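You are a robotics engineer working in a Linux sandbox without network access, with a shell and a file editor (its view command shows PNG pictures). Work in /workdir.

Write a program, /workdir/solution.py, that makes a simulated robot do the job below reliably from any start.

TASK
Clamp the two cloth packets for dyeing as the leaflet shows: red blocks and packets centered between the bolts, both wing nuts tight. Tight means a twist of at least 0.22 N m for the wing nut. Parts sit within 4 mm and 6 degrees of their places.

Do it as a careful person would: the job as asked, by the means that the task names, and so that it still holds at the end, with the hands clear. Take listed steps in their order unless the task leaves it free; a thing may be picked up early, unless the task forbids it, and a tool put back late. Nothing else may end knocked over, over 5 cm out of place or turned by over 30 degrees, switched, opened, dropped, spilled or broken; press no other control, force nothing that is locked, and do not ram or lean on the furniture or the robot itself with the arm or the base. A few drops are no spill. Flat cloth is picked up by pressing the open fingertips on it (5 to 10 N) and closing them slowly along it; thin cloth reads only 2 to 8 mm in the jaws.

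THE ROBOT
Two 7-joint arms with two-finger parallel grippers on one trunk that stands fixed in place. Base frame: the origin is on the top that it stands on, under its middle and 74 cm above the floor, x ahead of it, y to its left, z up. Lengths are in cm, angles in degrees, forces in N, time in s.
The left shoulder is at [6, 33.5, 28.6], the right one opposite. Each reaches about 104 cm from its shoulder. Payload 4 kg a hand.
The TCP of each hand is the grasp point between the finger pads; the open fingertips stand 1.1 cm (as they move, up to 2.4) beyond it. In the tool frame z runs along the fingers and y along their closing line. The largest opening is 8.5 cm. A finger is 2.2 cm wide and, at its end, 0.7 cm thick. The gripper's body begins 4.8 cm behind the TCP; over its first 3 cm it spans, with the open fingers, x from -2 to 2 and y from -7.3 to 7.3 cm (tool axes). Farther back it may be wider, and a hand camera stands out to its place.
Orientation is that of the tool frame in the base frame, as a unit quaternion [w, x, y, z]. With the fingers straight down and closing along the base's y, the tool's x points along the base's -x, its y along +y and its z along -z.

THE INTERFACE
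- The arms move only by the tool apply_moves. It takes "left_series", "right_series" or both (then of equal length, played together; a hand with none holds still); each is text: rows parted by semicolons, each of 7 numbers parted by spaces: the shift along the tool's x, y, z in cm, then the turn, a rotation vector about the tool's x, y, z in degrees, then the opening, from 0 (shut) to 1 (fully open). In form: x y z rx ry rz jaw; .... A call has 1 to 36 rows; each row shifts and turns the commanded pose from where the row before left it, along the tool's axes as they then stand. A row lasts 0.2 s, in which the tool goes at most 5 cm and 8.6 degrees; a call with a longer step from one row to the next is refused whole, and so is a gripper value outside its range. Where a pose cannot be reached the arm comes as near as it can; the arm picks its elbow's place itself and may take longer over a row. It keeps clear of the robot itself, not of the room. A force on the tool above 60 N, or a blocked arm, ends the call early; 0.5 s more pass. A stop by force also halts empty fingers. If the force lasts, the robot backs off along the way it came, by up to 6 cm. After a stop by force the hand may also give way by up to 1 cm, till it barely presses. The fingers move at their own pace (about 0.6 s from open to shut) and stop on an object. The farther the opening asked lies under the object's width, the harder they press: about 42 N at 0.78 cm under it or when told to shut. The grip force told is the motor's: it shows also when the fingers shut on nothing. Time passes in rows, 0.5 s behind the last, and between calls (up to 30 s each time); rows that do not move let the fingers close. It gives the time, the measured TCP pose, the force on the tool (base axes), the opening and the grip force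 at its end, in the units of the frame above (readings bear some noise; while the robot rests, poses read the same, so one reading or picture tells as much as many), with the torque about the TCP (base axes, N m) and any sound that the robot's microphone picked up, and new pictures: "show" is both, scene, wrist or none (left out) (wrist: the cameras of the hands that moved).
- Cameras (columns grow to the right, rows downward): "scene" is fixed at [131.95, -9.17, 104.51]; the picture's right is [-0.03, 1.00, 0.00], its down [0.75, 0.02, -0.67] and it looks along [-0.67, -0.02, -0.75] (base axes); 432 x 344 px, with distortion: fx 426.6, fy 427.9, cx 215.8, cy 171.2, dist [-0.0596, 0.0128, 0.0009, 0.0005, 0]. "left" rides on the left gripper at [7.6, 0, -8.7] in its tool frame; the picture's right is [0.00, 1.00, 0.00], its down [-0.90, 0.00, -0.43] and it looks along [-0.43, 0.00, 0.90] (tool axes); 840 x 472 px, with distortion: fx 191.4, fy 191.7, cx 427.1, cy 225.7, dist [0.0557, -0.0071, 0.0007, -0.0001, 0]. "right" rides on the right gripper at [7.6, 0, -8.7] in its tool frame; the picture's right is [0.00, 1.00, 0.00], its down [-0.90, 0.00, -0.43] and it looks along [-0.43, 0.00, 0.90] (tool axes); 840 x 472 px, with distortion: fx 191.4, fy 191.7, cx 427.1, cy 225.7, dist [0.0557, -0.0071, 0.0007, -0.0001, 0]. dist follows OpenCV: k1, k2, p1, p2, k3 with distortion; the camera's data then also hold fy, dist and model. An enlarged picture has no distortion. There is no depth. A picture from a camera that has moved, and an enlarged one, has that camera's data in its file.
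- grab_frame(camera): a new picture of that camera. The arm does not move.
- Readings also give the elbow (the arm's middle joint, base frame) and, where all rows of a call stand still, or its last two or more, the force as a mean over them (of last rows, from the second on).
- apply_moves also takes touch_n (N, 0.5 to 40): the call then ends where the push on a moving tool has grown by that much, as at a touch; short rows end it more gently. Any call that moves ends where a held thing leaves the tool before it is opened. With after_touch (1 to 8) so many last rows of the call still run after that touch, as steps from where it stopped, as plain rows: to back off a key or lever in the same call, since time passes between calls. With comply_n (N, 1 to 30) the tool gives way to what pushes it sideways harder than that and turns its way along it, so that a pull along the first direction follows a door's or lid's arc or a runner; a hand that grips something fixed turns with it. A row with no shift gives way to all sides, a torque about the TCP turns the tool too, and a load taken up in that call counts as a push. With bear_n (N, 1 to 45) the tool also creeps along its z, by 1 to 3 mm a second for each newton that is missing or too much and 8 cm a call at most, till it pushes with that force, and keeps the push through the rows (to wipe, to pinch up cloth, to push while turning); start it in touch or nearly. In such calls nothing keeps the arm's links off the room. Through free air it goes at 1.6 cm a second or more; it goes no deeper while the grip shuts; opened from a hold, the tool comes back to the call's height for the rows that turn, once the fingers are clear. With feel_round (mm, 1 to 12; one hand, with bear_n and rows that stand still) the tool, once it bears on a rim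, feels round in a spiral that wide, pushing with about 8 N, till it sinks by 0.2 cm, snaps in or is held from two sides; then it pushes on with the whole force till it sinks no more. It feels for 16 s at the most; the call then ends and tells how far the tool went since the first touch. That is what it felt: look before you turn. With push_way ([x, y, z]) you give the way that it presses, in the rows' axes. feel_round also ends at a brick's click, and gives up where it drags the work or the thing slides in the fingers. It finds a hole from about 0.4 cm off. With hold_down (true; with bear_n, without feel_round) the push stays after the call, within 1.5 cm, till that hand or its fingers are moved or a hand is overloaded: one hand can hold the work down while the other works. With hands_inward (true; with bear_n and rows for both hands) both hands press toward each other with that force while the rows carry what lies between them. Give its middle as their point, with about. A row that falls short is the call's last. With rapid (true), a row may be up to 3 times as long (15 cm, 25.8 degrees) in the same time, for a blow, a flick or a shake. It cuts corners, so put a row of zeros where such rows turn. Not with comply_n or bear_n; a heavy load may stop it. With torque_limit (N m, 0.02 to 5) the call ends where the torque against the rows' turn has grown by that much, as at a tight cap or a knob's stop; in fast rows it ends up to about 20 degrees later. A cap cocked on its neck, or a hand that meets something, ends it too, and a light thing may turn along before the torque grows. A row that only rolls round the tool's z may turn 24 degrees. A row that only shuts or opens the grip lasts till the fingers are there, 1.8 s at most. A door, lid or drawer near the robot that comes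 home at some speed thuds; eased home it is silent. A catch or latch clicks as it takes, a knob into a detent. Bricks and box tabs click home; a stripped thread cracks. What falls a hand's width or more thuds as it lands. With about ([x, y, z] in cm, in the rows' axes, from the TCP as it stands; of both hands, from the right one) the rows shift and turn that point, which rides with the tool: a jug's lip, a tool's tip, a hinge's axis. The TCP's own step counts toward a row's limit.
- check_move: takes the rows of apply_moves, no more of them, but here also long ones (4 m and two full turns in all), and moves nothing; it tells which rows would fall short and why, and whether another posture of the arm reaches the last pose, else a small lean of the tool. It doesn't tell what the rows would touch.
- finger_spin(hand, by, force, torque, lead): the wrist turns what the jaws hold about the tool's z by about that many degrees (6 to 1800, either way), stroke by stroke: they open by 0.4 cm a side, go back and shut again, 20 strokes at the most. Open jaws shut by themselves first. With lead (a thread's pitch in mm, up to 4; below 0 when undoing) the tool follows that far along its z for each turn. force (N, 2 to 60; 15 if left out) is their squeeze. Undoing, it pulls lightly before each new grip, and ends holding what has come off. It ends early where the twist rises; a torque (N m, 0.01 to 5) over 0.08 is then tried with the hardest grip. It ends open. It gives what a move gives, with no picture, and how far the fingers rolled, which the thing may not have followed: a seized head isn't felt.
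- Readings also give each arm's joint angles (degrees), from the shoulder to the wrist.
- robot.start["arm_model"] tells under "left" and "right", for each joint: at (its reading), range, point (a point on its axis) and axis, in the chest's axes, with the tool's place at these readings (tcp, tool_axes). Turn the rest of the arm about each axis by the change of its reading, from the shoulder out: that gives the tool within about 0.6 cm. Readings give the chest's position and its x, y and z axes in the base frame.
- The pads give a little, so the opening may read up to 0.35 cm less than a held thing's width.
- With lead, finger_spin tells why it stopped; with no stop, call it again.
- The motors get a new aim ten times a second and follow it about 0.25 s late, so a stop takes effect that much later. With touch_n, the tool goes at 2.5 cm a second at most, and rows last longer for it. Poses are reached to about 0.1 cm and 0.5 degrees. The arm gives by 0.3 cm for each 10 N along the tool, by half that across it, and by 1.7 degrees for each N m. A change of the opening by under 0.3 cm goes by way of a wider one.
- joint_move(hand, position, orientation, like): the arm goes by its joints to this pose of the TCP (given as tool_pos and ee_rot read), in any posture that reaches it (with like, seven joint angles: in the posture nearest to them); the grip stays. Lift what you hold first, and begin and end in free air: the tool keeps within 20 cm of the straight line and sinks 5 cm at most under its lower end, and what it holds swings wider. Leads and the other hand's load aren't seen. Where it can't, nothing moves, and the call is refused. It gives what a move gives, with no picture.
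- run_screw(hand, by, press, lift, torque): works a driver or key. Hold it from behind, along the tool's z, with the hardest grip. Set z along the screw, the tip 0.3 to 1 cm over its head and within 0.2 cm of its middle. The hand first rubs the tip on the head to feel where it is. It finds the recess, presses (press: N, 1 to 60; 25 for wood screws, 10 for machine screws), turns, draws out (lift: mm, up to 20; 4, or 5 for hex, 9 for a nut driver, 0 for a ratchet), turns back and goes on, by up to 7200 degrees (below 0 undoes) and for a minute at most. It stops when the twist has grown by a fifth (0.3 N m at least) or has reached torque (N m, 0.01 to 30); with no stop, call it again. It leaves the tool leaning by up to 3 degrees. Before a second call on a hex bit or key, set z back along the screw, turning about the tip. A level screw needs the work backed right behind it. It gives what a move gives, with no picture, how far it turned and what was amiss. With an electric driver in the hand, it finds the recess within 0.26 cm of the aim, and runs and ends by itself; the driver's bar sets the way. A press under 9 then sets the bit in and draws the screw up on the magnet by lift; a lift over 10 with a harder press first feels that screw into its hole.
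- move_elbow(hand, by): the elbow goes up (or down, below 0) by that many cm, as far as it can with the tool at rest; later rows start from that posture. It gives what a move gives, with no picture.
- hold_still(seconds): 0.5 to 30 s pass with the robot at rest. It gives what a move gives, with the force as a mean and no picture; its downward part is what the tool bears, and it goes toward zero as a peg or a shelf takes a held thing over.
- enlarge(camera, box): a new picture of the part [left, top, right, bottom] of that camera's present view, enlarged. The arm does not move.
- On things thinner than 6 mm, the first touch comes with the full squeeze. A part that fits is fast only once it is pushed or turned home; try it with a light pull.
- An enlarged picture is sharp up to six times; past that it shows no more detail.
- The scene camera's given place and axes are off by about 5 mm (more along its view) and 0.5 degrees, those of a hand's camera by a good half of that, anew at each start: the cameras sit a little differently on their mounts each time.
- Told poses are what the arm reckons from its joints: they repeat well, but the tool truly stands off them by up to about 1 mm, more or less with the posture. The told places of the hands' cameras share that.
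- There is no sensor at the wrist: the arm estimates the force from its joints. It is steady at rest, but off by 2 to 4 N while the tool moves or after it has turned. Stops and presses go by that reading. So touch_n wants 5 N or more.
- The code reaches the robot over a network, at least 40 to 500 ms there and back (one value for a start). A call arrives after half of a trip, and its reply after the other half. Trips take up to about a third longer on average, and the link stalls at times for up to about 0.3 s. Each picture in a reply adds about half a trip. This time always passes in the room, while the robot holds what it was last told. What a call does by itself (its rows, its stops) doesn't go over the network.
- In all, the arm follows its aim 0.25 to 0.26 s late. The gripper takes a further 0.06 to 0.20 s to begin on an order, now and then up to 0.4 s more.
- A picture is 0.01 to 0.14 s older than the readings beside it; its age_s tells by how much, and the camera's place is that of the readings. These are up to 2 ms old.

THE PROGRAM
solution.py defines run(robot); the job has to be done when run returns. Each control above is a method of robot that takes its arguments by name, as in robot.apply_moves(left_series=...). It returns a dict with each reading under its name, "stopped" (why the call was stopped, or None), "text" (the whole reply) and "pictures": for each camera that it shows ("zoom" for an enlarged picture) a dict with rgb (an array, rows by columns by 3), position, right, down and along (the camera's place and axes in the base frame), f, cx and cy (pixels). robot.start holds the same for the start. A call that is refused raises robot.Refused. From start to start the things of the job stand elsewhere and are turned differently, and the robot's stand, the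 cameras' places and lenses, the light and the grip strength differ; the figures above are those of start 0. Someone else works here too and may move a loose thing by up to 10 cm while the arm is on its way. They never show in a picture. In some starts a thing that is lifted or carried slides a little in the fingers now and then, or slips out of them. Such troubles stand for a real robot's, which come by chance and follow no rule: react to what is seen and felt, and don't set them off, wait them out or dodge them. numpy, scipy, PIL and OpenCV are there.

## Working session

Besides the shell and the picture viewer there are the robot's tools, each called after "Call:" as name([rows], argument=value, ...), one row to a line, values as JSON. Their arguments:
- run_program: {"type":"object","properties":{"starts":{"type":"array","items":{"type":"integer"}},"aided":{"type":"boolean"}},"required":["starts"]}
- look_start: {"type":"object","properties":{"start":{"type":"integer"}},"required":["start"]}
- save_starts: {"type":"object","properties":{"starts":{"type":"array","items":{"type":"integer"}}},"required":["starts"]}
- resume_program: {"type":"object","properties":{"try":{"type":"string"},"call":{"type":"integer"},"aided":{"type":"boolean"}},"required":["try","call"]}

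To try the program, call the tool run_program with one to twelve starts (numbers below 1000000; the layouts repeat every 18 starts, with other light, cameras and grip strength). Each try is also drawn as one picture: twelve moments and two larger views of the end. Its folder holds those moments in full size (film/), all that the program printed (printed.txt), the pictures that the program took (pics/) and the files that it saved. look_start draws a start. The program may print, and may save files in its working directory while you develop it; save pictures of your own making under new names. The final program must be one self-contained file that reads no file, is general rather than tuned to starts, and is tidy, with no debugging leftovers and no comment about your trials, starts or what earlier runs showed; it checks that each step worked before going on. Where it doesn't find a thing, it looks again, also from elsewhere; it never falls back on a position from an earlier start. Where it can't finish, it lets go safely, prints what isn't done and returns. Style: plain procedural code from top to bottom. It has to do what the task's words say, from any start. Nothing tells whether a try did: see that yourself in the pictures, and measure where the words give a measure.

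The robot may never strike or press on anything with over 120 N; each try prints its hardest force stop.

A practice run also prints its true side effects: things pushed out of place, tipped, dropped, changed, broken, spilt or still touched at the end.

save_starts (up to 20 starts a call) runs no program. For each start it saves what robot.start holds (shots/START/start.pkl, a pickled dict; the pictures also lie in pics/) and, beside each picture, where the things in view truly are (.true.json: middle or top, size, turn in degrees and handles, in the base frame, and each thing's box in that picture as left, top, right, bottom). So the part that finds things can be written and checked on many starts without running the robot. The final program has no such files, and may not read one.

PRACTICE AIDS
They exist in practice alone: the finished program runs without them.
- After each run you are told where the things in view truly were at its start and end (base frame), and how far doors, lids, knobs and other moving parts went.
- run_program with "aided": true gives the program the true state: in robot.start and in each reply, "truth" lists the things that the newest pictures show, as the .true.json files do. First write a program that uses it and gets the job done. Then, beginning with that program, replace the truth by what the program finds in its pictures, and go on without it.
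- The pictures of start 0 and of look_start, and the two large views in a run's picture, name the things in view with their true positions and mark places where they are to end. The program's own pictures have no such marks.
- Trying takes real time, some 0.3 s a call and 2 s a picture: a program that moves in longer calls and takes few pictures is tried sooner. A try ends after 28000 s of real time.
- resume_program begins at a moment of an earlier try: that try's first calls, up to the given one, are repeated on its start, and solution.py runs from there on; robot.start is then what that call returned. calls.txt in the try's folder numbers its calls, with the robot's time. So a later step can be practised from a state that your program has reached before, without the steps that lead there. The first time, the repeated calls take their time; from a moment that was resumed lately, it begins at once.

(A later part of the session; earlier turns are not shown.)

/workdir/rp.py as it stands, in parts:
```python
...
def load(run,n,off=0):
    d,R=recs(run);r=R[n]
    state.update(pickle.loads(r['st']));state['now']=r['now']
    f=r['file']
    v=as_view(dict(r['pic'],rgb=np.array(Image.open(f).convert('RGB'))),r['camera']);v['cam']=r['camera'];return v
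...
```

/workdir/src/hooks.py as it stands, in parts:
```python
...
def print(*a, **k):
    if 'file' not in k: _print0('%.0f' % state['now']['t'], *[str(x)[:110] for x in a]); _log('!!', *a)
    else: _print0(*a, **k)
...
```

```bash
cd /workdir && grep -v 'spot\|fit\|circle' runs/023_start3/log.txt | awk '$1>728 && $1<880' | sed 's/ J7.*//; s/washer([^)]*)//g; s/ng nut/N/g; s/  */ /g' | cut -c1-200 | head -190
```

```text
 728.8 #374 l 3 D[40.39 0.10 8.55|h0.7 t35.1] w 0.0 F [1.4, -0.4, -1.7] Tz -0.05
 728.8 truth N(46.2 -17.9 11.9 y76.0 t0) N(46.4 -1.9 12.0 y122.0 t0)
 728.8 == let_go ()
 730.1 #375 l 2 D[40.42 0.08 8.57|h0.8 t35.2] w 1.47 F [1.3, 0.6, -1.5] Tz -0.13
 732.2 #376 l 3 D[40.37 0.09 17.98|h0.8 t35.2] w 1.47 F [1.1, -0.3, -1.4] Tz -0.11
 733.0 #377 r 1 D[46.34 -17.76 18.02|h29.0 t0.2] w 5.41 F [-1.0, 0.0, -3.8] Tz -0.08
 733.0 let_go () -> None c0.0
 733.0 tighten (-1) -> 582 c1.2
 733.0 == tighten (1)
 737.0 #378 l 16 D[38.85 45.49 32.99|h20.1 t0.3] w 1.47 F [1.6, -0.5, -0.9] Tz -0.22
 739.0 #379 r 6 D[41.26 -9.85 18.00|h0.7 t0.0] w 5.41 F [-0.6, -0.8, -1.9] Tz -0.11
 739.0 fix_base (view380) -> True [46.23 -9.79 1.10|h89.5 t0.0] TRUE [46.3, -9.9, 6.4] y89.0 t0 z1.1 c0.0
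 743.9 #381 r 8 D[40.36 -19.45 12.20|h-0.2 t34.8] w 0.0 F [2.2, -2.1, -1.9] Tz 0.13
 745.6 #382 r 4 D[42.14 -19.44 6.53|h-0.8 t34.6] w 0.0 F [2.0, -0.6, -1.4] Tz 0.08
 747.3 #383 r 6 {'touch_n': 6} D[42.18 -19.45 5.82|h-0.8 t34.7] w 0.0 F [-0.2, -1.4, 2.1] Tz 0.02
 749.0 #384 r 5 {'bear_n': 12, 'push_way': [-0.569, -0.003, 0.823], 'hold_down': True} D[42.18 -19.45 5.81|h-0.6 t34.6] w 0.0 F [-2.4, -2.2, 13.0] Tz -0.07
 749.0 hold_base (right -1) -> None c0.2
 752.7 #385 l 15 D[40.55 3.15 17.94|h-41.1 t0.3] w 1.47 F [1.7, -0.9, -0.1] Tz -0.2
 752.7 truth N(46.2 -17.9 11.9 y77.0 t0) N(46.4 -1.9 12.0 y124.0 t0)
 752.7 truth N(46.2 -17.9 11.9 y78.0 t0)
 752.7 measure (view386 nut [46.30 -1.79 10.81|h89.5 t0.0]) -> [46.43 -1.99 10.81|h-55.6 t0.0] TRUE [46.4, -1.9, 12.0] y124.0 t0 z11.0 c0.0
 755.3 #387 l 7 D[46.46 -2.01 16.93|h-77.8 t0.3] w 5.41 F [1.2, -0.5, 0.1] Tz -0.22
 755.3 truth N(46.4 -1.9 12.0 y125.0 t0)
 755.3 truth N(46.2 -17.9 11.9 y79.0 t0)
 756.7 #389 l 1 D[46.37 -1.99 16.97|h-77.8 t0.3] w 5.41 F [1.3, -0.7, -1.1] Tz -0.25
 759.1 #390 l 8 {'touch_n': 8} D[46.34 -2.04 13.84|h-78.3 t0.4] w 5.41 F [0.4, -0.1, 1.9] Tz 0.03
 759.1 truth N(46.2 -17.9 11.9 y80.0 t0) N(46.4 -1.9 12.0 y127.0 t0)
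 760.1 #391 l 1 D[46.43 -1.96 14.03|h-77.8 t0.5] w 5.41 F [-0.1, 0.2, 0.5] Tz 0.06
 760.1 truth N(46.2 -17.9 11.9 y81.0 t0)
 761.1 #392 l 1 D[46.42 -2.00 13.87|h-78.2 t0.4] w 5.41 F [-0.6, 1.3, 1.0] Tz -0.01
 761.1 truth N(46.4 -1.9 12.0 y128.0 t0)
 761.1 reach_nut (left 1) -> 11.05 c0.3
 762.6 #393 l 1 D[46.38 -1.99 13.87|h-78.2 t0.4] w 1.44 F [-0.4, 2.0, 1.2] Tz -0.03
 762.6 truth N(46.2 -17.9 11.9 y82.0 t0)
 763.9 #394 l 3 D[46.38 -1.99 13.87|h-83.8 t0.4] w 1.44 F [-0.5, 0.0, 1.3] Tz -0.01
 763.9 truth N(46.4 -1.9 12.0 y119.0 t0)
 765.4 #395 l 4 D[46.36 -1.98 13.84|h-99.8 t0.4] w 1.44 F [-0.5, 1.2, 1.1] Tz -0.01
 765.4 truth N(46.2 -17.9 11.9 y84.0 t0) 
 766.9 #396 l 4 D[46.37 -1.99 13.83|h-116.0 t0.3] w 1.44 F [-1.1, 2.5, 1.4] Tz -0.12
 766.9 truth block(46.3 -9.5 8.4 y-164.0 t0) N(46.2 -17.9 11.9 y85.0 t0) N(46.4 -1.9 12.0 y87.0 t0) 
 768.5 #397 l 4 D[46.36 -1.97 13.83|h-132.4 t0.2] w 1.44 F [-1.4, 1.7, 1.0] Tz -0.18
 768.5 truth block(46.3 -9.5 8.4 y-164.0 t1) N(46.2 -17.9 11.9 y88.0 t0) N(46.4 -1.9 12.0 y71.0 t0) 
 769.7 truth N(46.2 -17.9 11.9 y91.0 t0) 
 771.0 torque (left) -> -0.15 c0.0
 772.5 #400 l 2 D[46.38 -1.98 13.83|h-132.2 t0.2] w 5.41 F [-0.2, 0.8, 1.4] Tz -0.26
 772.5 truth N(46.2 -17.9 11.9 y102.0 t0) N(46.4 -1.9 12.0 y72.0 t0) 
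 773.7 truth N(46.2 -17.9 11.9 y104.0 t0) N(46.4 -1.9 12.0 y73.0 t0) 
 774.9 torque (left) -> -0.23 c0.0
 779.6 #403 l 11 D[46.40 -1.95 13.81|h47.9 t0.5] w 1.44 F [0.4, 1.2, -0.5] Tz 0.08
 779.6 truth N(46.2 -17.9 11.9 y107.0 t0)
 780.9 #404 l 3 D[46.39 -1.95 13.81|h41.8 t0.5] w 1.44 F [0.2, -0.3, 0.8] Tz 0.15
 780.9 truth N(46.2 -17.9 11.9 y108.0 t0) N(46.4 -1.9 12.0 y65.0 t0)
 782.4 #405 l 4 D[46.40 -1.96 13.80|h26.1 t0.4] w 1.44 F [2.0, 2.8, 1.9] Tz 0.25
 782.4 truth N(46.2 -17.9 11.9 y111.0 t0) N(46.4 -1.9 12.0 y50.0 t0)
 783.9 #406 l 4 D[46.39 -1.95 13.80|h10.1 t0.4] w 1.44 F [1.8, 3.2, -0.7] Tz 0.13
 783.9 truth N(46.2 -17.9 11.9 y115.0 t0) N(46.4 -1.9 12.0 y34.0 t0)
 785.4 #407 l 4 D[46.38 -1.94 13.79|h-6.1 t0.4] w 1.44 F [-0.1, 0.6, 1.1] Tz 0.12
 785.4 truth N(46.2 -17.9 11.9 y120.0 t0) N(46.4 -1.9 12.0 y17.0 t0)
 786.9 #408 l 4 D[46.39 -1.97 13.81|h-22.1 t0.2] w 1.44 F [0.3, 2.7, 0.5] Tz 0.17
 786.9 truth N(46.2 -17.9 11.9 y128.0 t0) N(46.4 -1.9 12.0 y2.0 t0)
 788.4 #409 l 4 D[46.39 -1.96 13.81|h-38.1 t0.2] w 1.44 F [1.3, 2.5, 1.7] Tz 0.1
 788.4 truth N(46.2 -17.9 11.9 y135.0 t0) N(46.4 -1.9 12.0 y-14.0 t0)
 789.9 #410 l 4 D[46.40 -1.97 13.80|h-54.1 t0.3] w 1.44 F [0.3, 4.9, 2.2] Tz 0.07
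 789.9 truth N(46.2 -17.9 11.9 y146.0 t0) N(46.4 -1.9 12.0 y-30.0 t0)
 791.4 #411 l 4 D[46.39 -1.97 13.79|h-70.0 t0.5] w 1.44 F [1.5, 4.1, 0.9] Tz 0.08
 791.4 truth N(46.2 -17.9 11.9 y150.0 t0) N(46.4 -1.9 12.0 y-46.0 t0)
 793.0 #412 l 4 D[46.38 -1.97 13.79|h-86.1 t0.5] w 1.44 F [2.7, 3.9, 0.9] Tz 0.06
 793.0 truth block(46.3 -9.4 8.4 y-164.0 t0) N(46.2 -17.9 11.9 y152.0 t0) N(46.4 -1.9 12.0 y-62.0 t0)
 794.5 #413 l 4 D[46.39 -1.96 13.78|h-101.9 t0.1] w 1.44 F [1.6, 2.3, 0.9] Tz -0.09
 794.5 truth N(46.2 -17.9 11.9 y156.0 t0) N(46.4 -1.9 12.0 y-78.0 t0)
 796.0 #414 l 4 D[46.38 -1.97 13.78|h-118.0 t0.4] w 1.44 F [0.3, 3.8, 1.5] Tz 0.01
 796.0 truth mp bar(46.3 -9.9 9.9 y-91.0 t0) N(46.2 -17.9 11.9 y164.0 t0) N(46.4 -1.9 11.9 y-94.0 t0) 
 797.5 #415 l 4 D[46.40 -1.97 13.77|h-134.1 t0.1] w 1.44 F [-0.6, 2.5, 1.3] Tz -0.21
 797.5 truth N(46.2 -17.9 11.9 y-176.0 t0) N(46.4 -1.9 11.9 y-110.0 t0)
 798.7 truth N(46.2 -17.9 11.9 y-168.0 t0)
 799.9 truth N(46.2 -17.9 11.9 y-163.0 t0) N(46.4 -1.9 12.0 y-110.0 t0)
 799.9 torque (left) -> -0.26 c0.0
 801.4 #418 l 2 D[46.33 -2.02 13.81|h-134.1 t0.2] w 5.41 F [-0.9, -0.3, 0.9] Tz -0.21
 801.4 truth N(46.2 -17.9 11.9 y-161.0 t0)
 802.6 truth N(46.2 -17.9 11.9 y-160.0 t0)
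 803.8 truth N(46.2 -17.9 11.9 y-159.0 t0)
 803.8 torque (left) -> -0.23 c0.0
 808.9 #421 l 11 D[46.34 -1.99 13.79|h46.0 t0.3] w 1.44 F [-0.8, 0.2, 0.1] Tz 0.14
 808.9 truth N(46.2 -17.9 11.9 y-156.0 t0)
 810.2 #422 l 3 D[46.34 -1.98 13.78|h39.9 t0.3] w 1.44 F [-0.6, -0.7, 1.0] Tz 0.03
 810.2 truth N(46.2 -17.9 11.9 y-155.0 t0)
 811.8 #423 l 4 D[46.34 -1.97 13.78|h24.0 t0.2] w 1.44 F [-2.6, 1.5, 2.9] Tz 0.19
 811.8 truth N(46.4 -1.9 11.9 y-132.0 t0)
 813.2 #424 l 4 D[46.39 -1.96 13.76|h7.9 t0.2] w 1.44 F [-1.0, 1.7, 1.3] Tz 0.21
 813.2 truth N(46.5 -1.9 11.9 y-148.0 t0) 
 814.8 #425 l 4 D[46.40 -1.97 13.78|h-7.9 t0.3] w 1.44 F [1.1, 0.6, 0.9] Tz 0.32
 814.8 truth N(46.2 -18.0 11.9 y-155.0 t0) N(46.5 -2.0 11.9 y-164.0 t0) 
 816.1 #426 l 3 D[46.40 -1.96 13.77|h-15.7 t0.3] w 1.47 F [1.2, 1.3, 0.1] Tz 0.22
 816.1 truth N(46.5 -1.9 11.9 y-171.0 t0)
 817.6 #427 l 4 D[46.49 -2.06 13.80|h-30.6 t0.7] w 1.89 F [3.4, -0.7, 0.0] Tz 1.0
 817.6 truth block(46.4 -9.5 8.5 y-165.0 t1) mp bar(46.4 -10.0 9.9 y-93.0 t1) N(46.0 -18.0 12.0 y-156.0 t1) N(46.7 -2.0 12.0 y-177.0 t1) p base(46.4 -10.0 6.5 y88.0 t1) packet(46.5 -9.9 5.5 y-90.0 t1)
 820.0 truth N(46.0 -18.0 12.0 y-157.0 t1)
 820.0 torque (left) -> 0.98 c0.0
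 821.5 #430 l 2 D[46.36 -2.00 13.83|h-32.2 t0.4] w 5.36 F [-0.5, 0.5, 0.4] Tz 0.05
 821.5 truth block(46.5 -9.5 8.4 y-165.0 t0) mp bar(46.6 -10.0 9.9 y-93.0 t0) N(46.2 -18.0 11.9 y-157.0 t0) N(46.9 -2.0 11.9 y-177.0 t0) p base(46.5 -10.0 6.4 y88.0 t0) packet(46.6 -9.9 5.4 y-90.0 t0)
 823.9 torque (left) -> 0.08 c0.0
 823.9 turn_tight (left 1) -> 314 c0.6
 825.0 #433 r 3 D[41.76 -19.29 6.45|h-0.5 t34.3] w 0.0 F [-0.3, 0.1, 0.5] Tz -0.2
 825.0 == let_go ()
 825.9 #434 l 1 D[46.39 -2.02 18.04|h-32.2 t0.5] w 5.36 F [-0.4, -0.2, 0.4] Tz -0.02
 827.4 #435 r 2 D[41.75 -19.30 6.44|h-0.5 t34.3] w 1.47 F [-0.4, 0.2, 0.7] Tz -0.06
 828.7 #436 r 3 D[41.87 -19.14 17.98|h-0.6 t34.1] w 1.47 F [-0.6, -0.3, -2.1] Tz -0.17
 828.7 let_go () -> None c0.0
 828.7 tighten (1) -> 314 c0.8
 828.7 == tighten (-1)
 832.1 #437 r 12 D[38.74 -45.19 33.25|h-20.5 t0.9] w 1.47 F [-1.9, 2.4, -1.1] Tz -0.17
 834.0 #438 l 6 D[41.32 -10.01 17.96|h-0.3 t0.3] w 5.36 F [0.4, 0.6, -0.1] Tz 0.13
 834.0 fix_base (view439) -> True [46.57 -10.03 1.10|h88.0 t0.0] TRUE [46.5, -10.0, 6.4] y88.0 t0 z1.1 c0.0
 837.6 #440 l 8 D[41.09 -0.07 9.01|h-1.9 t35.4] w 0.0 F [-0.1, 0.6, 1.5] Tz 0.16
 838.9 #441 l 2 D[42.85 -0.12 6.54|h-1.9 t35.2] w 0.0 F [0.0, 0.9, 0.2] Tz 0.17
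 840.9 #442 l 6 {'touch_n': 6} D[42.79 -0.16 5.88|h-1.9 t35.2] w 0.0 F [0.1, 0.1, 1.1] Tz -0.01
 842.6 #443 l 5 {'bear_n': 12, 'push_way': [-0.576, -0.002, 0.817], 'hold_down': True} D[42.79 -0.17 5.87|h-1.7 t35.4] w 0.0 F [-2.6, 2.3, 12.5] Tz -0.04
 842.6 hold_base (left 1) -> None c0.2
 845.5 #444 r 11 D[39.30 -20.55 18.00|h20.0 t0.9] w 1.47 F [-2.5, -0.3, 0.4] Tz -0.13
 845.5 truth N(46.2 -18.0 11.9 y-156.0 t0)
 845.5 measure (view445 nut [46.29 -18.03 11.08|h88.0 t0.0]) -> [46.18 -17.92 11.08|h23.5 t0.0] TRUE [46.2, -18.0, 11.9] y-156.0 t0 z10.8 c0.0
 847.6 #446 r 5 D[46.33 -17.83 16.90|h0.9 t1.0] w 5.41 F [-3.2, 1.4, -1.1] Tz -0.07
 848.9 #448 r 1 D[46.24 -17.95 17.04|h0.9 t0.9] w 5.41 F [-2.5, 1.4, -2.4] Tz -0.15
 851.5 #449 r 9 {'touch_n': 8} D[46.17 -17.94 13.64|h0.9 t1.0] w 5.41 F [0.1, 0.3, 2.3] Tz 0.05
 851.5 truth p base(46.6 -10.0 6.4 y88.0 t0)
 851.5 reach_nut (right -1) -> 10.90 c0.2
 852.8 #450 r 1 D[46.18 -17.96 13.67|h0.9 t0.9] w 1.44 F [0.2, 0.4, 2.8] Tz 0.08
 854.1 #451 r 3 D[46.20 -17.97 13.67|h-4.8 t0.9] w 1.47 F [-0.4, 0.3, 2.5] Tz 0.23
 854.1 truth N(46.2 -18.0 11.9 y-159.0 t0) 
 855.6 #452 r 4 D[46.18 -17.97 13.67|h-20.7 t0.9] w 1.52 F [-0.7, 0.4, 3.3] Tz 0.45
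 855.6 truth N(46.2 -18.0 11.9 y-174.0 t0) packet(46.6 -9.9 5.4 y-91.0 t0) 
 856.9 #453 r 3 D[46.15 -17.98 13.66|h-28.2 t0.8] w 1.52 F [-2.8, -1.3, 5.3] Tz 0.45
 856.9 truth block(46.5 -9.5 8.4 y-166.0 t0) N(46.2 -18.0 11.9 y179.0 t0)
 858.2 #454 r 3 D[46.13 -17.96 13.66|h-36.4 t1.0] w 1.57 F [-4.9, 1.8, 3.4] Tz 0.6
 858.2 truth mp bar(46.5 -10.0 9.9 y-93.0 t0) N(46.1 -18.0 11.9 y171.0 t0) N(46.9 -2.1 11.9 y-177.0 t0) p base(46.5 -10.0 6.4 y87.0 t0) packet(46.5 -9.9 7.0 y89.0 t0) 
 860.6 truth N(46.1 -18.0 11.9 y170.0 t0)
 860.6 torque (right) -> 0.42 c0.0
 862.1 #457 r 2 D[46.17 -18.04 13.69|h-37.3 t0.8] w 5.44 F [-1.4, 0.3, 2.5] Tz -0.02
 864.5 torque (right) -> -0.01 c0.0
 864.5 turn_tight (right -1) -> 38 c0.3
 865.8 #460 l 3 D[41.00 -0.10 8.70|h-1.7 t35.4] w 0.0 F [1.2, -0.8, 0.5] Tz 0.03
 865.8 truth 
 865.8 == let_go ()
 867.4 #461 l 2 D[41.07 -0.07 8.71|h-1.8 t35.2] w 1.47 F [0.4, -0.2, -0.8] Tz -0.07
 868.7 #462 l 3 D[41.05 -0.03 17.98|h-1.8 t35.1] w 1.47 F [1.0, -1.1, 0.2] Tz 0.0
 869.6 #463 r 1 D[46.22 -17.95 17.93|h-37.5 t0.7] w 5.44 F [0.3, -0.5, 2.0] Tz -0.04
 869.6 let_go () -> None c0.0
 869.6 tighten (-1) -> 38 c0.5
 869.6 == tighten (1)
 874.3 #464 l 16 D[38.90 45.41 33.05|h20.1 t0.2] w 1.47 F [0.5, -1.2, 0.7] Tz -0.12
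 876.4 #465 r 7 D[41.68 -9.72 17.90|h-2.8 t1.0] w 5.44 F [-1.4, -2.6, 0.3] Tz -0.05
 876.4 fix_base (view466) -> True [46.44 -10.05 1.10|h87.3 t0.0] TRUE [46.5, -10.0, 6.4] y87.0 t0 z1.1 c0.1
```

```bash
cd /workdir && python3 - <<'E'
import pickle
R=pickle.load(open('runs/023_start3/rec.pkl','rb'))
for t in R[-1]['now']['truth']:
    if t['name'] in('wing nut','clamp base','clamp bar','cloth packet','resist block'): print(t)
E
```

```text
{'name': 'resist block', 'centre': [46.5, -9.5, 8.4], 'size': [4.6, 4.6, 1.3], 'yaw': -166.0, 'tilt': 0, 'foot_top_z': [7.8, 9.1]}
{'name': 'cloth packet', 'centre': [46.6, -9.9, 5.4], 'size': [10.4, 5.2, 1.6], 'yaw': -91.0, 'tilt': 0, 'foot_top_z': [4.6, 6.2]}
{'name': 'cloth packet', 'centre': [46.6, -9.9, 7.0], 'size': [10.4, 5.2, 1.6], 'yaw': 89.0, 'tilt': 0, 'foot_top_z': [6.2, 7.8]}
{'name': 'clamp bar', 'centre': [46.6, -10.0, 9.9], 'size': [20.4, 4.0, 1.6], 'yaw': -93.0, 'tilt': 0, 'foot_top_z': [9.1, 10.7]}
{'name': 'wing nut', 'centre': [46.1, -18.0, 11.9], 'size': [4.0, 1.6, 2.1], 'yaw': 170.0, 'tilt': 0, 'foot_top_z': [10.8, 13.0]}
{'name': 'wing nut', 'centre': [46.9, -2.1, 11.9], 'size': [4.0, 1.6, 2.1], 'yaw': -177.0, 'tilt': 0, 'foot_top_z': [10.9, 13.0]}
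{'name': 'clamp base', 'centre': [46.5, -10.0, 6.4], 'size': [22.0, 9.0, 10.7], 'yaw': 87.0, 'tilt': 0, 'foot_top_z': [1.1, 11.8]}
```

```bash
cd /workdir && cat > nl.py <<'E'
import sys,re
# compact nut log: hand heading, width, Tz, Fz, nut yaws, base yaw, block
t0,t1=float(sys.argv[2]),float(sys.argv[3])
N={};base=blk=bar='';rows=[];cur=None
for l in open(sys.argv[1]):
    try:t=float(l.split()[0])
    except: continue
    if 'truth' in l:
        for m in re.finditer(r'(ng nut|p base| block|mp bar)\((\S+) (\S+) (\S+) y(\S+) t(\S+)\)',l):
            if m[1]=='ng nut' and float(m[4])>11:
                p=(float(m[2]),float(m[3]));k=[k for k in N if abs(k[0]-p[0])+abs(k[1]-p[1])<6]
                N[k[0] if k else p]=m[5][:-2]
            if m[1]=='p base': base=m[5][:-2]
            if m[1]=='mp bar': bar=m[5][:-2]+'t'+m[6]
            if m[1]==' block' and float(m[4])>8: blk=m[2]+','+m[3]
        if rows and rows[-1][0]==t: rows[-1][2]=' '.join(N.values())+' b'+base+' '+bar+' '+blk
        elif t0<t<t1 and len(sys.argv)>4: rows.append([t,'',' '.join(N.values())+' b'+base+' '+bar+' '+blk])
        continue
    if not t0<t<t1: continue
    m=re.search(r'#\d+ (\w) (\d+) (.*?)D\[(\S+) (\S+) (\S+)\|h(\S+) .*w (\S+) F \[(.*?)\] Tz (\S+)',l)
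    if m and float(m[6])<15: rows.append([t,'%s%s z%s h%s w%s Fz%s T%s'%(m[1],'B'*('bear' in m[3]),m[6],m[7],m[8],m[9].split()[-1],m[10]),''])
    elif ' torque (' in l or '!!' in l or '== tighten' in l or 'EXP' in l: rows.append([t,l[7:90].strip(),''])
for r in rows: print('%.0f'%r[0],r[1],'|',r[2])
E
python3 nl.py runs/022_start3/log.txt 0 2000 | head -150
```

```text
592 l z13.72 h-108.8 w5.36 Fz0.5 T0.0 | 
593 l z13.79 h-108.8 w5.36 Fz-0.9 T0.02 | 
594 l z13.72 h-108.8 w5.36 Fz0.4 T0.01 | 
595 l z13.76 h-108.8 w5.36 Fz-0.2 T-0.02 | 
596 l z13.71 h-108.8 w5.36 Fz-0.3 T-0.03 | 
596 l z13.70 h-108.8 w5.36 Fz-1.0 T0.0 | 
598 l z13.67 h-108.8 w1.44 Fz-1.4 T-0.02 | 
600 lB z13.66 h-108.8 w1.44 Fz12.6 T-0.03 | -124 -87 b90 -90t0 46.3,-9.8
602 lB z13.63 h-117.1 w1.44 Fz13.2 T-0.02 | -124 -94 b90 -90t0 46.3,-9.8
605 lB z13.62 h-125.0 w1.44 Fz12.4 T-0.01 | -124 -102 b90 -90t0 46.3,-9.8
607 lB z13.61 h-132.7 w1.44 Fz11.6 T-0.07 | -124 -110 b90 -90t0 46.3,-9.8
609 lB z13.60 h-140.7 w1.44 Fz12.8 T-0.13 | -124 -118 b90 -90t0 46.3,-9.8
611 lB z13.60 h-148.7 w1.44 Fz12.6 T-0.15 | -124 -126 b90 -90t0 46.3,-9.8
613 lB z13.59 h-156.6 w1.44 Fz11.0 T-0.14 | -124 -134 b90 -90t0 46.3,-9.8
615 lB z13.58 h-164.5 w1.44 Fz12.6 T-0.29 | -124 -142 b90 -90t0 46.3,-9.8
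617 lB z13.58 h-172.7 w1.44 Fz13.6 T-0.19 | -124 -150 b90 -90t0 46.3,-9.8
620 lB z13.58 h179.4 w1.44 Fz10.9 T-0.22 | -124 -158 b90 -90t0 46.3,-9.8
622 lB z13.57 h171.1 w1.44 Fz11.6 T-0.42 | -124 -166 b90 -90t0 46.3,-9.8
624 l z13.37 h171.1 w5.36 Fz-0.1 T-0.36 | 
639 l z13.86 h-8.3 w5.36 Fz-0.1 T0.03 | 
640 l z13.79 h-8.3 w5.36 Fz-0.3 T0.0 | 
641 l z13.79 h-7.7 w5.36 Fz-1.4 T-0.03 | 
642 l z13.79 h-8.1 w5.36 Fz-1.5 T-0.02 | 
643 l z13.91 h-8.1 w1.44 Fz0.5 T-0.04 | 
646 lB z13.90 h-8.3 w1.44 Fz12.2 T-0.1 | 
648 lB z13.87 h-28.2 w1.44 Fz9.2 T0.02 | -124 175 b90 -90t0 46.4,-9.8
651 lB z13.82 h-47.9 w1.44 Fz11.3 T-0.01 | -124 155 b90 -90t0 46.4,-9.8
653 lB z13.79 h-68.1 w1.44 Fz12.2 T-0.05 | -124 135 b90 -90t0 46.4,-9.8
656 lB z13.77 h-88.2 w1.44 Fz12.2 T-0.17 | -124 115 b90 -90t0 46.4,-9.9
658 lB z13.75 h-108.3 w1.44 Fz13.2 T-0.26 | -124 95 b90 -90t0 46.4,-9.9
660 lB z13.72 h-127.9 w1.44 Fz9.9 T-0.28 | -124 75 b90 -90t0 46.4,-9.9
663 lB z13.70 h-148.1 w1.44 Fz12.0 T-0.34 | -124 55 b90 -90t0 46.4,-9.9
665 lB z13.68 h-168.4 w1.44 Fz13.7 T-0.46 | -124 35 b90 -90t0 46.4,-9.9
668 lB z13.66 h171.9 w1.44 Fz11.6 T-0.51 | -124 15 b90 -90t0 46.4,-9.9
670 l z13.53 h171.9 w5.41 Fz-0.1 T-0.65 | 
685 l z13.67 h-7.1 w5.36 Fz0.2 T0.06 | 
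686 l z13.79 h-7.0 w1.44 Fz-0.4 T0.01 | 
689 lB z13.78 h-7.1 w1.44 Fz11.7 T0.01 | -124 15 b90 -90t0 46.4,-9.9
691 lB z13.77 h-14.9 w1.44 Fz12.8 T-0.08 | -124 8 b90 -90t0 46.4,-9.9
693 lB z13.76 h-22.8 w1.44 Fz12.9 T-0.02 | -124 0 b90 -90t0 46.4,-9.9
695 lB z13.74 h-30.9 w1.44 Fz12.8 T-0.11 | -124 -8 b90 -90t0 46.4,-9.9
697 lB z13.73 h-39.2 w1.44 Fz10.6 T0.08 | -124 -16 b90 -90t0 46.4,-9.9
699 lB z13.71 h-47.1 w1.44 Fz12.1 T-0.13 | -124 -24 b90 -90t0 46.4,-9.9
701 lB z13.70 h-54.9 w1.44 Fz11.4 T-0.03 | -124 -32 b90 -90t0 46.4,-9.9
704 lB z13.69 h-62.9 w1.44 Fz12.6 T-0.04 | -124 -40 b90 -90t0 46.4,-9.9
706 lB z13.68 h-70.9 w1.44 Fz10.2 T-0.06 | -124 -48 b90 -90t0 46.4,-10.0
708 lB z13.68 h-78.9 w1.44 Fz12.2 T-0.16 | -124 -56 b90 -90t0 46.4,-10.0
710 lB z13.67 h-86.8 w1.44 Fz12.2 T-0.11 | -124 -64 b90 -90t0 46.4,-10.0
712 lB z13.67 h-94.6 w1.44 Fz13.3 T-0.24 | -124 -72 b90 -90t0 46.4,-10.0
714 lB z13.66 h-103.3 w1.44 Fz12.4 T-0.22 | -124 -80 b90 -90t0 46.4,-10.0
716 lB z13.65 h-110.9 w1.44 Fz10.6 T-0.24 | -124 -88 b90 -90t0 46.4,-10.0
718 lB z13.64 h-118.8 w1.44 Fz11.3 T-0.26 | -124 -96 b90 -90t0 46.4,-10.0
720 lB z13.63 h-127.0 w1.44 Fz10.7 T-0.32 | -124 -104 b90 -90t0 46.4,-10.0
723 lB z13.62 h-135.2 w1.44 Fz12.9 T-0.31 | -124 -112 b90 -90t0 46.4,-10.0
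725 lB z13.62 h-143.0 w1.44 Fz10.9 T-0.33 | -124 -120 b90 -90t0 46.5,-10.0
727 lB z13.64 h-151.0 w1.44 Fz13.9 T-0.42 | -124 -128 b90 -90t0 46.5,-10.0
729 lB z13.63 h-158.9 w1.44 Fz11.9 T-0.4 | -124 -136 b90 -89t0 46.5,-10.0
731 lB z13.63 h-166.8 w1.44 Fz11.2 T-0.38 | -124 -143 b90 -89t0 46.5,-10.0
733 lB z13.62 h-175.1 w1.44 Fz11.6 T-0.49 | -124 -152 b90 -89t0 46.5,-10.0
736 lB z13.61 h177.1 w1.44 Fz12.2 T-0.5 | -124 -159 b90 -89t0 46.5,-10.0
738 l z13.47 h177.0 w5.41 Fz1.8 T-0.6 | 
753 l z13.64 h-1.1 w5.41 Fz-0.5 T0.11 | 
754 l z13.72 h-1.1 w1.44 Fz-1.1 T0.11 | 
757 lB z13.71 h-1.3 w1.44 Fz11.8 T0.07 | -124 -159 b90 -89t0 46.5,-10.0
759 lB z13.66 h-8.6 w1.44 Fz14.1 T0.15 | -124 -164 b90 -89t0 46.5,-10.0
761 lB z13.66 h-16.6 w1.44 Fz11.9 T0.21 | -124 -172 b90 -89t0 46.5,-10.0
763 lB z13.65 h-24.6 w1.44 Fz9.5 T0.41 | -124 -180 b90 -89t0 46.5,-10.0
765 lB z13.64 h-28.5 w1.47 Fz12.0 T0.38 | -124 176 b90 -89t0 46.5,-10.0
767 lB z13.64 h-32.4 w1.47 Fz11.2 T0.37 | -124 173 b90 -90t0 46.5,-10.0
770 lB z13.62 h-40.9 w1.47 Fz9.8 T0.2 | -122 164 b90 -90t0 46.6,-10.1
772 lB z13.57 h-48.7 w1.47 Fz12.1 T0.1 | -120 156 b90 -90t0 46.6,-10.1
774 lB z13.53 h-56.6 w1.47 Fz11.5 T0.17 | -118 149 b90 -90t0 46.6,-10.1
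776 lB z13.47 h-64.6 w1.47 Fz13.0 T0.17 | -116 141 b89 -90t0 46.7,-10.0
778 l z13.15 h-65.4 w5.41 Fz-0.6 T-0.06 | -115 139 b89 -91t0 46.7,-10.1
789 l z13.69 h-62.7 w5.41 Fz1.3 T-0.03 | 
791 l z13.69 h-62.7 w1.44 Fz3.3 T-0.1 | -114 140 b89 -91t0 46.7,-10.1
793 lB z13.66 h-62.7 w1.44 Fz9.3 T-0.01 | -114 140 b89 -91t0 46.7,-10.1
795 lB z13.52 h-66.3 w1.47 Fz11.6 T0.18 | -113 138 b89 -91t0 46.7,-10.1
798 lB z13.43 h-70.0 w1.47 Fz12.5 T0.14 | -111 135 b89 -91t0 46.8,-10.1
800 lB z13.34 h-73.9 w1.47 Fz13.1 T0.16 | -109 132 b89 -91t0 46.8,-10.1
802 l z13.19 h-74.7 w5.41 Fz0.4 T-0.08 | -107 131 b89 -91t0 46.8,-10.1
816 l z13.76 h50.9 w5.41 Fz-0.9 T0.0 | 
817 l z13.75 h50.9 w5.41 Fz-1.1 T0.0 | 
818 l z13.65 h50.9 w5.41 Fz-1.0 T-0.02 | 
818 l z13.74 h50.9 w5.41 Fz-1.5 T-0.05 | 
819 l z13.73 h50.4 w5.41 Fz-1.0 T-0.04 | 
820 l z13.66 h50.9 w5.41 Fz-1.1 T0.01 | 
822 l z13.73 h50.9 w1.44 Fz-1.0 T0.03 | 
824 lB z13.65 h50.9 w1.44 Fz12.1 T0.05 | -106 131 b89 -91t0 46.8,-10.1
826 lB z13.58 h43.3 w1.44 Fz7.3 T0.06 | -112 131 b89 -91t0 46.8,-10.1
828 lB z13.53 h35.3 w1.44 Fz12.8 T0.23 | -120 133 b89 -91t0 46.8,-10.1
830 lB z13.48 h27.1 w1.47 Fz11.9 T0.32 | -128 133 b89 -91t0 46.8,-10.1
833 lB z13.39 h19.5 w1.47 Fz13.1 T0.21 | -135 133 b89 -91t0 46.8,-10.1
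835 l z13.28 h18.6 w5.41 Fz-1.8 T0.03 | 
848 l z13.77 h22.0 w5.41 Fz-0.2 T0.07 | 
850 l z13.76 h22.0 w1.44 Fz0.3 T0.06 | -136 133 b89 -91t0 46.8,-10.1
852 lB z13.72 h22.0 w1.44 Fz7.7 T0.04 | -136 133 b89 -91t0 46.8,-10.1
854 lB z13.58 h18.5 w1.44 Fz10.2 T0.24 | -137 133 b88 -91t0 46.8,-10.1
857 lB z13.51 h14.8 w1.47 Fz11.1 T0.43 | -139 133 b88 -92t0 46.9,-10.1
859 lB z13.51 h11.4 w1.52 Fz11.5 T0.53 | -142 133 b88 -92t0 46.9,-10.1
861 lB z13.50 h7.2 w1.52 Fz11.3 T0.45 | -146 133 b88 -92t0 46.9,-10.1
863 lB z13.50 h3.2 w1.52 Fz11.4 T0.52 | -150 133 b88 -92t0 46.9,-10.1
865 lB z13.46 h-1.3 w1.52 Fz13.3 T0.36 | -155 133 b88 -92t0 46.9,-10.1
868 l z13.37 h-1.9 w5.41 Fz-1.0 T0.09 | 
884 l z13.66 h1.4 w5.41 Fz0.4 T0.01 | 
885 l z13.76 h1.4 w5.41 Fz-1.4 T0.05 | 
886 l z13.74 h1.9 w5.41 Fz-1.1 T-0.01 | 
887 l z13.75 h1.4 w5.41 Fz-1.2 T0.01 | 
888 l z13.80 h1.4 w5.41 Fz-1.2 T-0.03 | 
888 l z13.73 h1.8 w5.41 Fz-1.0 T0.0 | 
890 l z13.71 h1.8 w1.44 Fz-0.3 T-0.01 | 
892 lB z13.65 h1.8 w1.44 Fz12.3 T0.04 | 
895 lB z13.51 h-17.1 w1.52 Fz10.7 T0.39 | -170 133 b88 -92t0 46.9,-10.1
897 lB z13.47 h-25.1 w1.57 Fz6.5 T0.27 | -178 133 b88 -92t0 46.9,-10.1
899 lB z13.45 h-29.2 w1.57 Fz13.5 T0.68 | 179 133 b88 -92t0 46.9,-10.1
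901 lB z13.42 h-32.6 w1.6 Fz12.1 T0.57 | 175 133 b88 -92t0 46.9,-10.1
906 l z13.34 h-34.2 w5.44 Fz-0.5 T0.02 | 
917 l z13.69 h-67.4 w5.44 Fz1.4 T-0.04 | 
918 l z13.73 h-67.4 w5.44 Fz-0.1 T-0.01 | 
920 l z13.75 h-67.6 w1.44 Fz-0.1 T-0.13 | 174 133 b88 -92t0 46.9,-10.1
922 lB z13.68 h-67.3 w1.44 Fz14.3 T-0.02 | 174 135 b88 -92t0 46.9,-10.1
924 lB z13.56 h-74.9 w1.52 Fz15.3 T0.3 | 171 131 b84 -96t0 47.5,-10.1
926 lB z13.52 h-82.5 w1.57 Fz11.6 T0.35 | 169 125 b78 -102t0 48.4,-10.1
928 lB z13.48 h-86.5 w1.52 Fz14.9 T0.25 | 167 120 b76 -104t0 48.8,-10.2
931 l z13.26 h-87.7 w5.41 Fz0.1 T-0.11 | 178 118 b75 -105t0 48.8,-10.3
943 l z13.68 h-82.1 w5.41 Fz-0.2 T0.11 | 
944 l z13.72 h-82.1 w1.44 Fz0.5 T0.05 | 180 120 b76 -105t0 48.8,-10.3
947 lB z13.68 h-82.1 w1.44 Fz10.0 T0.0 | 180 120 b76 -104t0 48.8,-10.3
949 lB z13.55 h-85.7 w1.47 Fz11.1 T0.28 | 180 120 b76 -104t0 48.8,-10.3
951 lB z13.50 h-89.2 w1.57 Fz11.1 T0.42 | 179 118 b75 -105t0 49.0,-10.3
953 lB z13.39 h-93.3 w1.57 Fz15.3 T0.45 | 179 114 b74 -106t0 49.1,-10.4
956 l z13.21 h-94.3 w5.44 Fz0.3 T-0.11 | 179 113 179 b74 -106t0 49.1,-10.4
968 l z13.67 h-89.1 w5.44 Fz1.5 T0.04 | 
969 l z13.83 h-89.1 w5.44 Fz0.6 T-0.04 | 
970 l z13.70 h-89.5 w5.44 Fz1.6 T0.0 | 
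971 l z13.69 h-89.5 w1.44 Fz1.5 T0.01 | 
974 lB z13.63 h-89.6 w1.44 Fz12.0 T0.06 | 
976 lB z13.44 h-92.9 w1.47 Fz3.4 T0.37 | 179 113 179 b74 -106t0 49.1,-10.4
978 lB z13.39 h-96.3 w1.57 Fz11.0 T0.52 | 179 111 178 b73 -107t0 49.2,-10.4
981 l z13.17 h-97.5 w5.41 Fz0.7 T0.02 | 179 109 -176 b73 -107t0 49.2,-10.4
993 l z13.68 h-93.0 w5.41 Fz0.0 T0.02 | 
994 l z13.70 h-93.0 w5.41 Fz-0.2 T0.05 | 
995 l z13.70 h-93.0 w1.44 Fz7.9 T-0.04 | 179 109 -176 b73 -107t0 49.2,-10.4
998 lB z13.66 h-93.1 w1.44 Fz11.9 T-0.02 | 
1000 lB z13.49 h-96.2 w1.52 Fz11.4 T0.45 | 179 110 -175 b73 -107t0 49.2,-10.5
1002 lB z13.50 h-100.1 w1.52 Fz12.5 T0.51 | 179 107 -178 b70 -110t0 49.7,-10.5
1004 lB z13.48 h-103.6 w1.6 Fz12.1 T0.67 | 179 105 -179 b69 -111t0 49.9,-10.5
1009 l z13.37 h-105.1 w5.41 Fz0.4 T-0.05 | 
```

```bash
cd /workdir && grep -v 'spot\|fit\|circle\|truth' runs/023_start3/log.txt | awk '$1>868 && $1<912' | cut -c1-220; python3 - <<'E'
import pickle
R=pickle.load(open('/workdir/runs/023_start3/rec.pkl','rb'))
for r in R:
    n=r['now'];print(r['n'],round(n['t']),n['left_joint angles'],n['left_elbow'],'|',n['right_joint angles'],n['right_elbow'])
s=pickle.load(open('/workdir/shots/0/start.pkl','rb'))
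print(s['arm_model']['right'])
E
ls runs/023_start3/film
```

```text
 868.7    #462 l 3  D[41.05 -0.03 17.98|h-1.8 t35.1] w 1.47 F [1.0, -1.1, 0.2] Tz 0.0 J7 -13.7  
 869.6    #463 r 1  D[46.22 -17.95 17.93|h-37.5 t0.7] w 5.44 F [0.3, -0.5, 2.0] Tz -0.04 J7 -102.1  
 869.6 let_go () -> None  c0.0
 869.6 tighten (-1) -> 38  c0.5
 869.6 == tighten (1)
 874.3    #464 l 16  D[38.90 45.41 33.05|h20.1 t0.2] w 1.47 F [0.5, -1.2, 0.7] Tz -0.12 J7 -3.2  
 876.4    #465 r 7  D[41.68 -9.72 17.90|h-2.8 t1.0] w 5.44 F [-1.4, -2.6, 0.3] Tz -0.05 J7 -84.0  
 876.4 fix_base (view466) -> True [46.44 -10.05 1.10|h87.3 t0.0] TRUE [46.5, -10.0, 6.4] y87.0 t0 z1.1 c0.1
 880.8    #467 r 8  D[40.25 -19.36 9.10|h-2.8 t34.1] w 0.0 F [2.0, -3.7, 3.8] Tz 0.33 J7 -141.4  
 882.1    #468 r 3  D[41.81 -19.68 6.53|h-2.9 t34.1] w 0.0 F [0.5, -2.3, 4.1] Tz 0.35 J7 -139.2  
 884.1    #469 r 6 {'touch_n': 6} D[41.77 -19.68 5.83|h-2.7 t34.2] w 0.0 F [-0.7, -0.3, 1.2] Tz -0.17 J7 -140.0 stopped in row 6 (right hand): the force on the tool changed by as much as was asked; the commanded pose now
 885.9    #470 r 5 {'bear_n': 12, 'push_way': [-0.563, -0.012, 0.827], 'hold_down': True} D[41.79 -19.67 5.82|h-2.7 t34.5] w 0.0 F [-3.1, -1.7, 12.5] Tz -0.03 J7 -140.5  
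 885.9 hold_base (right -1) -> None  c0.2
 889.8    #471 l 15  D[40.99 3.77 33.01|h-39.7 t0.3] w 1.47 F [0.2, -0.4, 0.7] Tz -0.13 J7 -35.9  
 889.8 measure (view472 nut [46.82 -2.06 11.05|h87.3 t0.0]) -> [46.82 -2.11 11.05|h3.0 t0.0] TRUE [46.9, -2.1, 11.9] y-177.0 t0 z10.9 c0.0
 891.1    #473 l 8  D[41.36 3.63 33.03|h-38.5 t0.3] w 5.41 F [-0.7, -1.5, 0.7] Tz -0.24 J7 -36.5  
 892.5    #475 l 4  D[41.63 3.45 32.54|h-37.7 t0.3] w 5.41 F [-0.1, -0.5, 1.3] Tz -0.08 J7 -37.2  
 893.4    #476 l 4  D[41.88 3.23 31.64|h-36.6 t0.9] w 5.41 F [0.6, -0.4, 0.8] Tz -0.14 J7 -39.9  
 894.3    #477 l 3  D[42.12 3.14 31.31|h-36.1 t1.0] w 5.41 F [-0.4, -0.8, 0.9] Tz -0.15 J7 -38.7  
 895.2    #478 l 3  D[42.59 2.94 30.40|h-34.5 t1.7] w 5.41 F [-0.1, 0.4, 0.0] Tz -0.2 J7 -39.2  
 896.1    #479 l 3  D[43.03 2.74 29.61|h-33.1 t2.1] w 5.41 F [1.1, -0.7, 1.5] Tz -0.13 J7 -40.7  
 897.6    #480 r 3  D[40.27 -19.38 8.69|h-2.4 t34.2] w 0.0 F [1.5, 0.8, -1.9] Tz -0.17 J7 -141.5  
 897.6 == let_go ()
 898.5    #481 l 1  D[43.04 2.75 29.61|h-33.1 t2.2] w 5.41 F [1.2, -0.2, 1.2] Tz -0.16 J7 -40.7  
 900.0    #482 r 2  D[40.26 -19.38 8.66|h-2.6 t34.1] w 1.47 F [1.5, 0.9, -1.6] Tz -0.13 J7 -141.5  
 901.3    #483 r 3  D[40.25 -19.43 17.91|h-2.6 t34.1] w 1.47 F [1.0, 2.4, -1.8] Tz -0.34 J7 -127.5  
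 901.3 let_go () -> None  c0.0
 901.3 !! Trying again: the arm does not reach its place
 901.3 == let_go ()
 902.2    #484 l 1  D[43.04 2.75 29.61|h-33.1 t2.2] w 5.41 F [1.4, -0.4, 0.5] Tz -0.14 J7 -40.7  
 903.5    #485 r 2  D[40.24 -19.41 17.88|h-2.8 t34.4] w 3.01 F [1.3, 2.6, -1.6] Tz -0.4 J7 -127.9  
 904.4    #486 r 1  D[40.24 -19.41 17.88|h-2.8 t34.3] w 3.01 F [1.3, 2.3, -1.7] Tz -0.37 J7 -128.0  
 904.4 let_go () -> None  c0.0
 907.7    #487 r 12  D[38.57 -45.31 33.18|h-20.5 t0.9] w 3.01 F [-0.3, 2.3, -3.2] Tz -0.18 J7 -54.8  
 908.6    #488 l 8  D[43.06 2.63 29.61|h-32.6 t2.1] w 5.41 F [1.8, -0.2, 0.5] Tz -0.07 J7 -43.0  
 908.6 fix_base (view489) -> True [46.52 -10.05 1.10|h87.6 t0.0] TRUE [46.5, -10.0, 6.4] y87.0 t0 z1.1 c0.0
 908.6 == tighten (1)
 910.0    #490 l 12  D[43.01 2.73 31.95|h-32.6 t2.1] w 5.41 F [-0.2, -0.6, -0.5] Tz -0.24 J7 -41.6  
281 583 [34.8, 46.5, -34.8, 68.1, 25.7, 73.0, -16.4] [31.19, 16.29, 57.79] | [10.2, 5.4, 34.8, 97.4, -3.2, 78.1, 5.2] [10.42, -32.9, 70.39]
282 583 [34.8, 46.5, -34.8, 68.1, 25.7, 73.0, -16.4] [31.19, 16.29, 57.79] | [10.2, 5.4, 34.8, 97.4, -3.2, 78.1, 5.2] [10.42, -32.9, 70.39]
284 587 [38.8, 41.2, -21.8, 73.3, 15.3, 68.1, -61.6] [27.8, 16.19, 60.41] | [10.2, 5.4, 34.8, 97.4, -3.2, 78.1, 5.2] [10.42, -32.9, 70.39]
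290 598 [82.5, 43.3, 30.6, 120.8, 74.2, 11.0, -135.6] [10.41, 4.3, 59.0] | [31.7, 15.8, 13.8, 114.3, -4.7, 50.4, 5.6] [16.21, -27.4, 69.01]
292 601 [82.5, 43.2, 30.5, 120.7, 74.1, 11.2, -135.5] [10.41, 4.3, 59.0] | [21.8, 25.2, 1.8, 101.4, -0.8, 53.5, 51.2] [22.91, -26.79, 66.62]
380 739 [26.7, 7.0, 54.7, 97.5, -6.1, 78.2, 8.8] [11.42, 31.19, 70.3] | [-10.0, 45.7, -74.8, 100.7, 46.7, 71.7, -76.4] [35.09, -39.21, 58.41]
386 753 [57.2, 28.1, 24.1, 96.5, -12.8, 58.0, 12.3] [17.4, 16.5, 65.6] | [-9.6, 80.8, -86.4, 145.0, 111.6, 105.4, -134.4] [46.7, -41.02, 35.89]
388 755 [48.4, 37.4, 13.0, 79.9, -8.4, 63.6, 43.5] [23.4, 14.19, 61.91] | [-9.6, 80.8, -86.4, 145.0, 111.6, 105.4, -134.4] [46.7, -41.02, 35.89]
439 834 [84.8, 59.9, 82.0, 75.5, -58.9, 90.3, -11.0] [10.42, -3.51, 49.1] | [-72.4, 46.7, -108.8, 93.8, 44.6, 101.8, -53.9] [13.78, -62.21, 57.91]
445 846 [90.3, 47.6, 44.7, 121.6, -55.0, 1.5, -5.6] [6.49, 1.6, 56.61] | [-30.2, 52.5, -92.1, 111.7, 53.4, 79.2, -58.3] [33.9, -50.6, 54.7]
447 848 [90.3, 47.6, 44.6, 121.6, -55.0, 1.4, -5.6] [6.61, 1.6, 56.62] | [-22.1, 53.9, -81.6, 99.0, 54.3, 78.9, -69.3] [36.69, -46.71, 53.91]
466 876 [110.3, -7.4, 128.3, 97.3, 5.9, 78.0, -3.2] [9.21, 37.12, 70.4] | [-10.2, 51.6, -81.0, 99.0, 51.8, 78.2, -84.0] [37.89, -39.8, 55.21]
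472 890 [175.2, -41.7, 93.4, 79.3, 42.2, 95.7, -35.9] [33.51, 34.09, 60.39] | [-7.6, 74.8, -80.8, 144.8, 110.2, 99.4, -140.5] [45.91, -39.39, 40.21]
474 891 [175.4, -41.9, 93.8, 78.6, 42.2, 95.7, -36.5] [33.6, 34.02, 60.3] | [-7.6, 74.8, -80.8, 144.8, 110.2, 99.4, -140.5] [45.91, -39.39, 40.21]
489 909 [175.3, -44.8, 95.4, 81.7, 45.1, 90.1, -43.0] [35.2, 34.12, 58.91] | [-72.6, 47.7, -110.0, 94.3, 45.3, 102.5, -54.8] [13.91, -62.7, 57.39]
492 914 [175.7, -43.4, 94.7, 78.5, 44.0, 93.1, -41.6] [34.5, 33.9, 59.6] | [-10.3, 50.0, -79.0, 99.6, 50.3, 76.3, -82.9] [37.07, -39.71, 56.11]
498 924 [175.4, -42.4, 95.6, 79.2, 42.4, 92.5, -38.9] [33.91, 34.0, 60.1] | [-7.4, 70.7, -77.2, 144.8, 110.6, 93.8, -141.5] [45.0, -39.12, 43.09]
500 926 [175.3, -46.8, 88.7, 79.1, 48.1, 96.3, -43.6] [36.2, 34.3, 57.81] | [-7.4, 70.7, -77.2, 144.8, 110.6, 93.9, -141.5] [45.0, -39.12, 43.09]
515 943 [175.2, -49.1, 90.6, 81.5, 50.2, 91.7, -48.4] [37.39, 34.39, 56.6] | [-73.0, 46.4, -108.5, 94.0, 44.2, 101.5, -53.4] [13.5, -62.1, 58.11]
518 948 [175.3, -46.0, 90.8, 77.9, 47.6, 93.9, -45.8] [35.81, 34.3, 58.19] | [-10.1, 49.5, -78.1, 99.2, 49.4, 75.8, -82.1] [36.89, -39.6, 56.42]
524 959 [175.4, -41.7, 95.6, 79.7, 41.7, 92.7, -36.0] [33.5, 34.01, 60.4] | [-7.3, 71.2, -77.7, 144.7, 110.3, 94.6, -141.2] [45.2, -39.09, 42.69]
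526 960 [175.6, -42.4, 94.9, 79.3, 42.5, 93.2, -37.0] [33.89, 33.92, 60.09] | [-7.3, 71.2, -77.7, 144.7, 110.3, 94.6, -141.2] [45.2, -39.09, 42.69]
541 979 [175.7, -45.4, 94.4, 80.9, 45.9, 90.7, -42.3] [35.5, 34.01, 58.59] | [-72.1, 45.9, -107.9, 93.4, 44.1, 101.9, -53.7] [13.81, -61.79, 58.3]
544 984 [175.1, -45.1, 91.7, 78.8, 46.1, 93.4, -42.0] [35.4, 34.29, 58.7] | [-10.5, 49.9, -78.0, 99.8, 49.8, 75.5, -82.2] [37.11, -39.8, 56.19]
{'at': [-39.27, 28.71, -74.46, 82.74, 27.53, 88.85, 146.29], 'range': [[-175.0, 175.0], [-126.0, 126.0], [-175.0, 175.0], [2.0, 145.0], [-175.0, 175.0], [-117.0, 117.0], [-175.0, 175.0]], 'point': [[6.0, -33.0, -12.83], [5.66, -33.42, 0.0], [13.08, -40.31, 18.46], [20.59, -46.23, 37.2], [37.63, -34.21, 37.15], [46.44, -28.33, 36.97], [46.47, -28.28, 20.22]], 'axis': [[0.0, 0.0, 1.0], [0.633, 0.7741, 0.0], [-0.3718, 0.304, -0.8771], [-0.4846, 0.7423, 0.4628], [-0.8324, -0.5539, 0.0168], [-0.5539, 0.8326, 0.0008], [-0.0023, -0.0024, 1.0]], 'slides': [False, False, False, False, False, False, False], 'tcp': [46.5, -28.24, 6.02], 'tool_axes': [[-1.0, 0.0013, -0.0023], [0.0013, 1.0, 0.0024], [0.0023, 0.0024, -1.0]]}
00_579s.png
01_611s.png
02_644s.png
03_678s.png
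04_715s.png
05_753s.png
06_793s.png
07_838s.png
08_882s.png
09_929s.png
10_978s.png
11_998s.png
```

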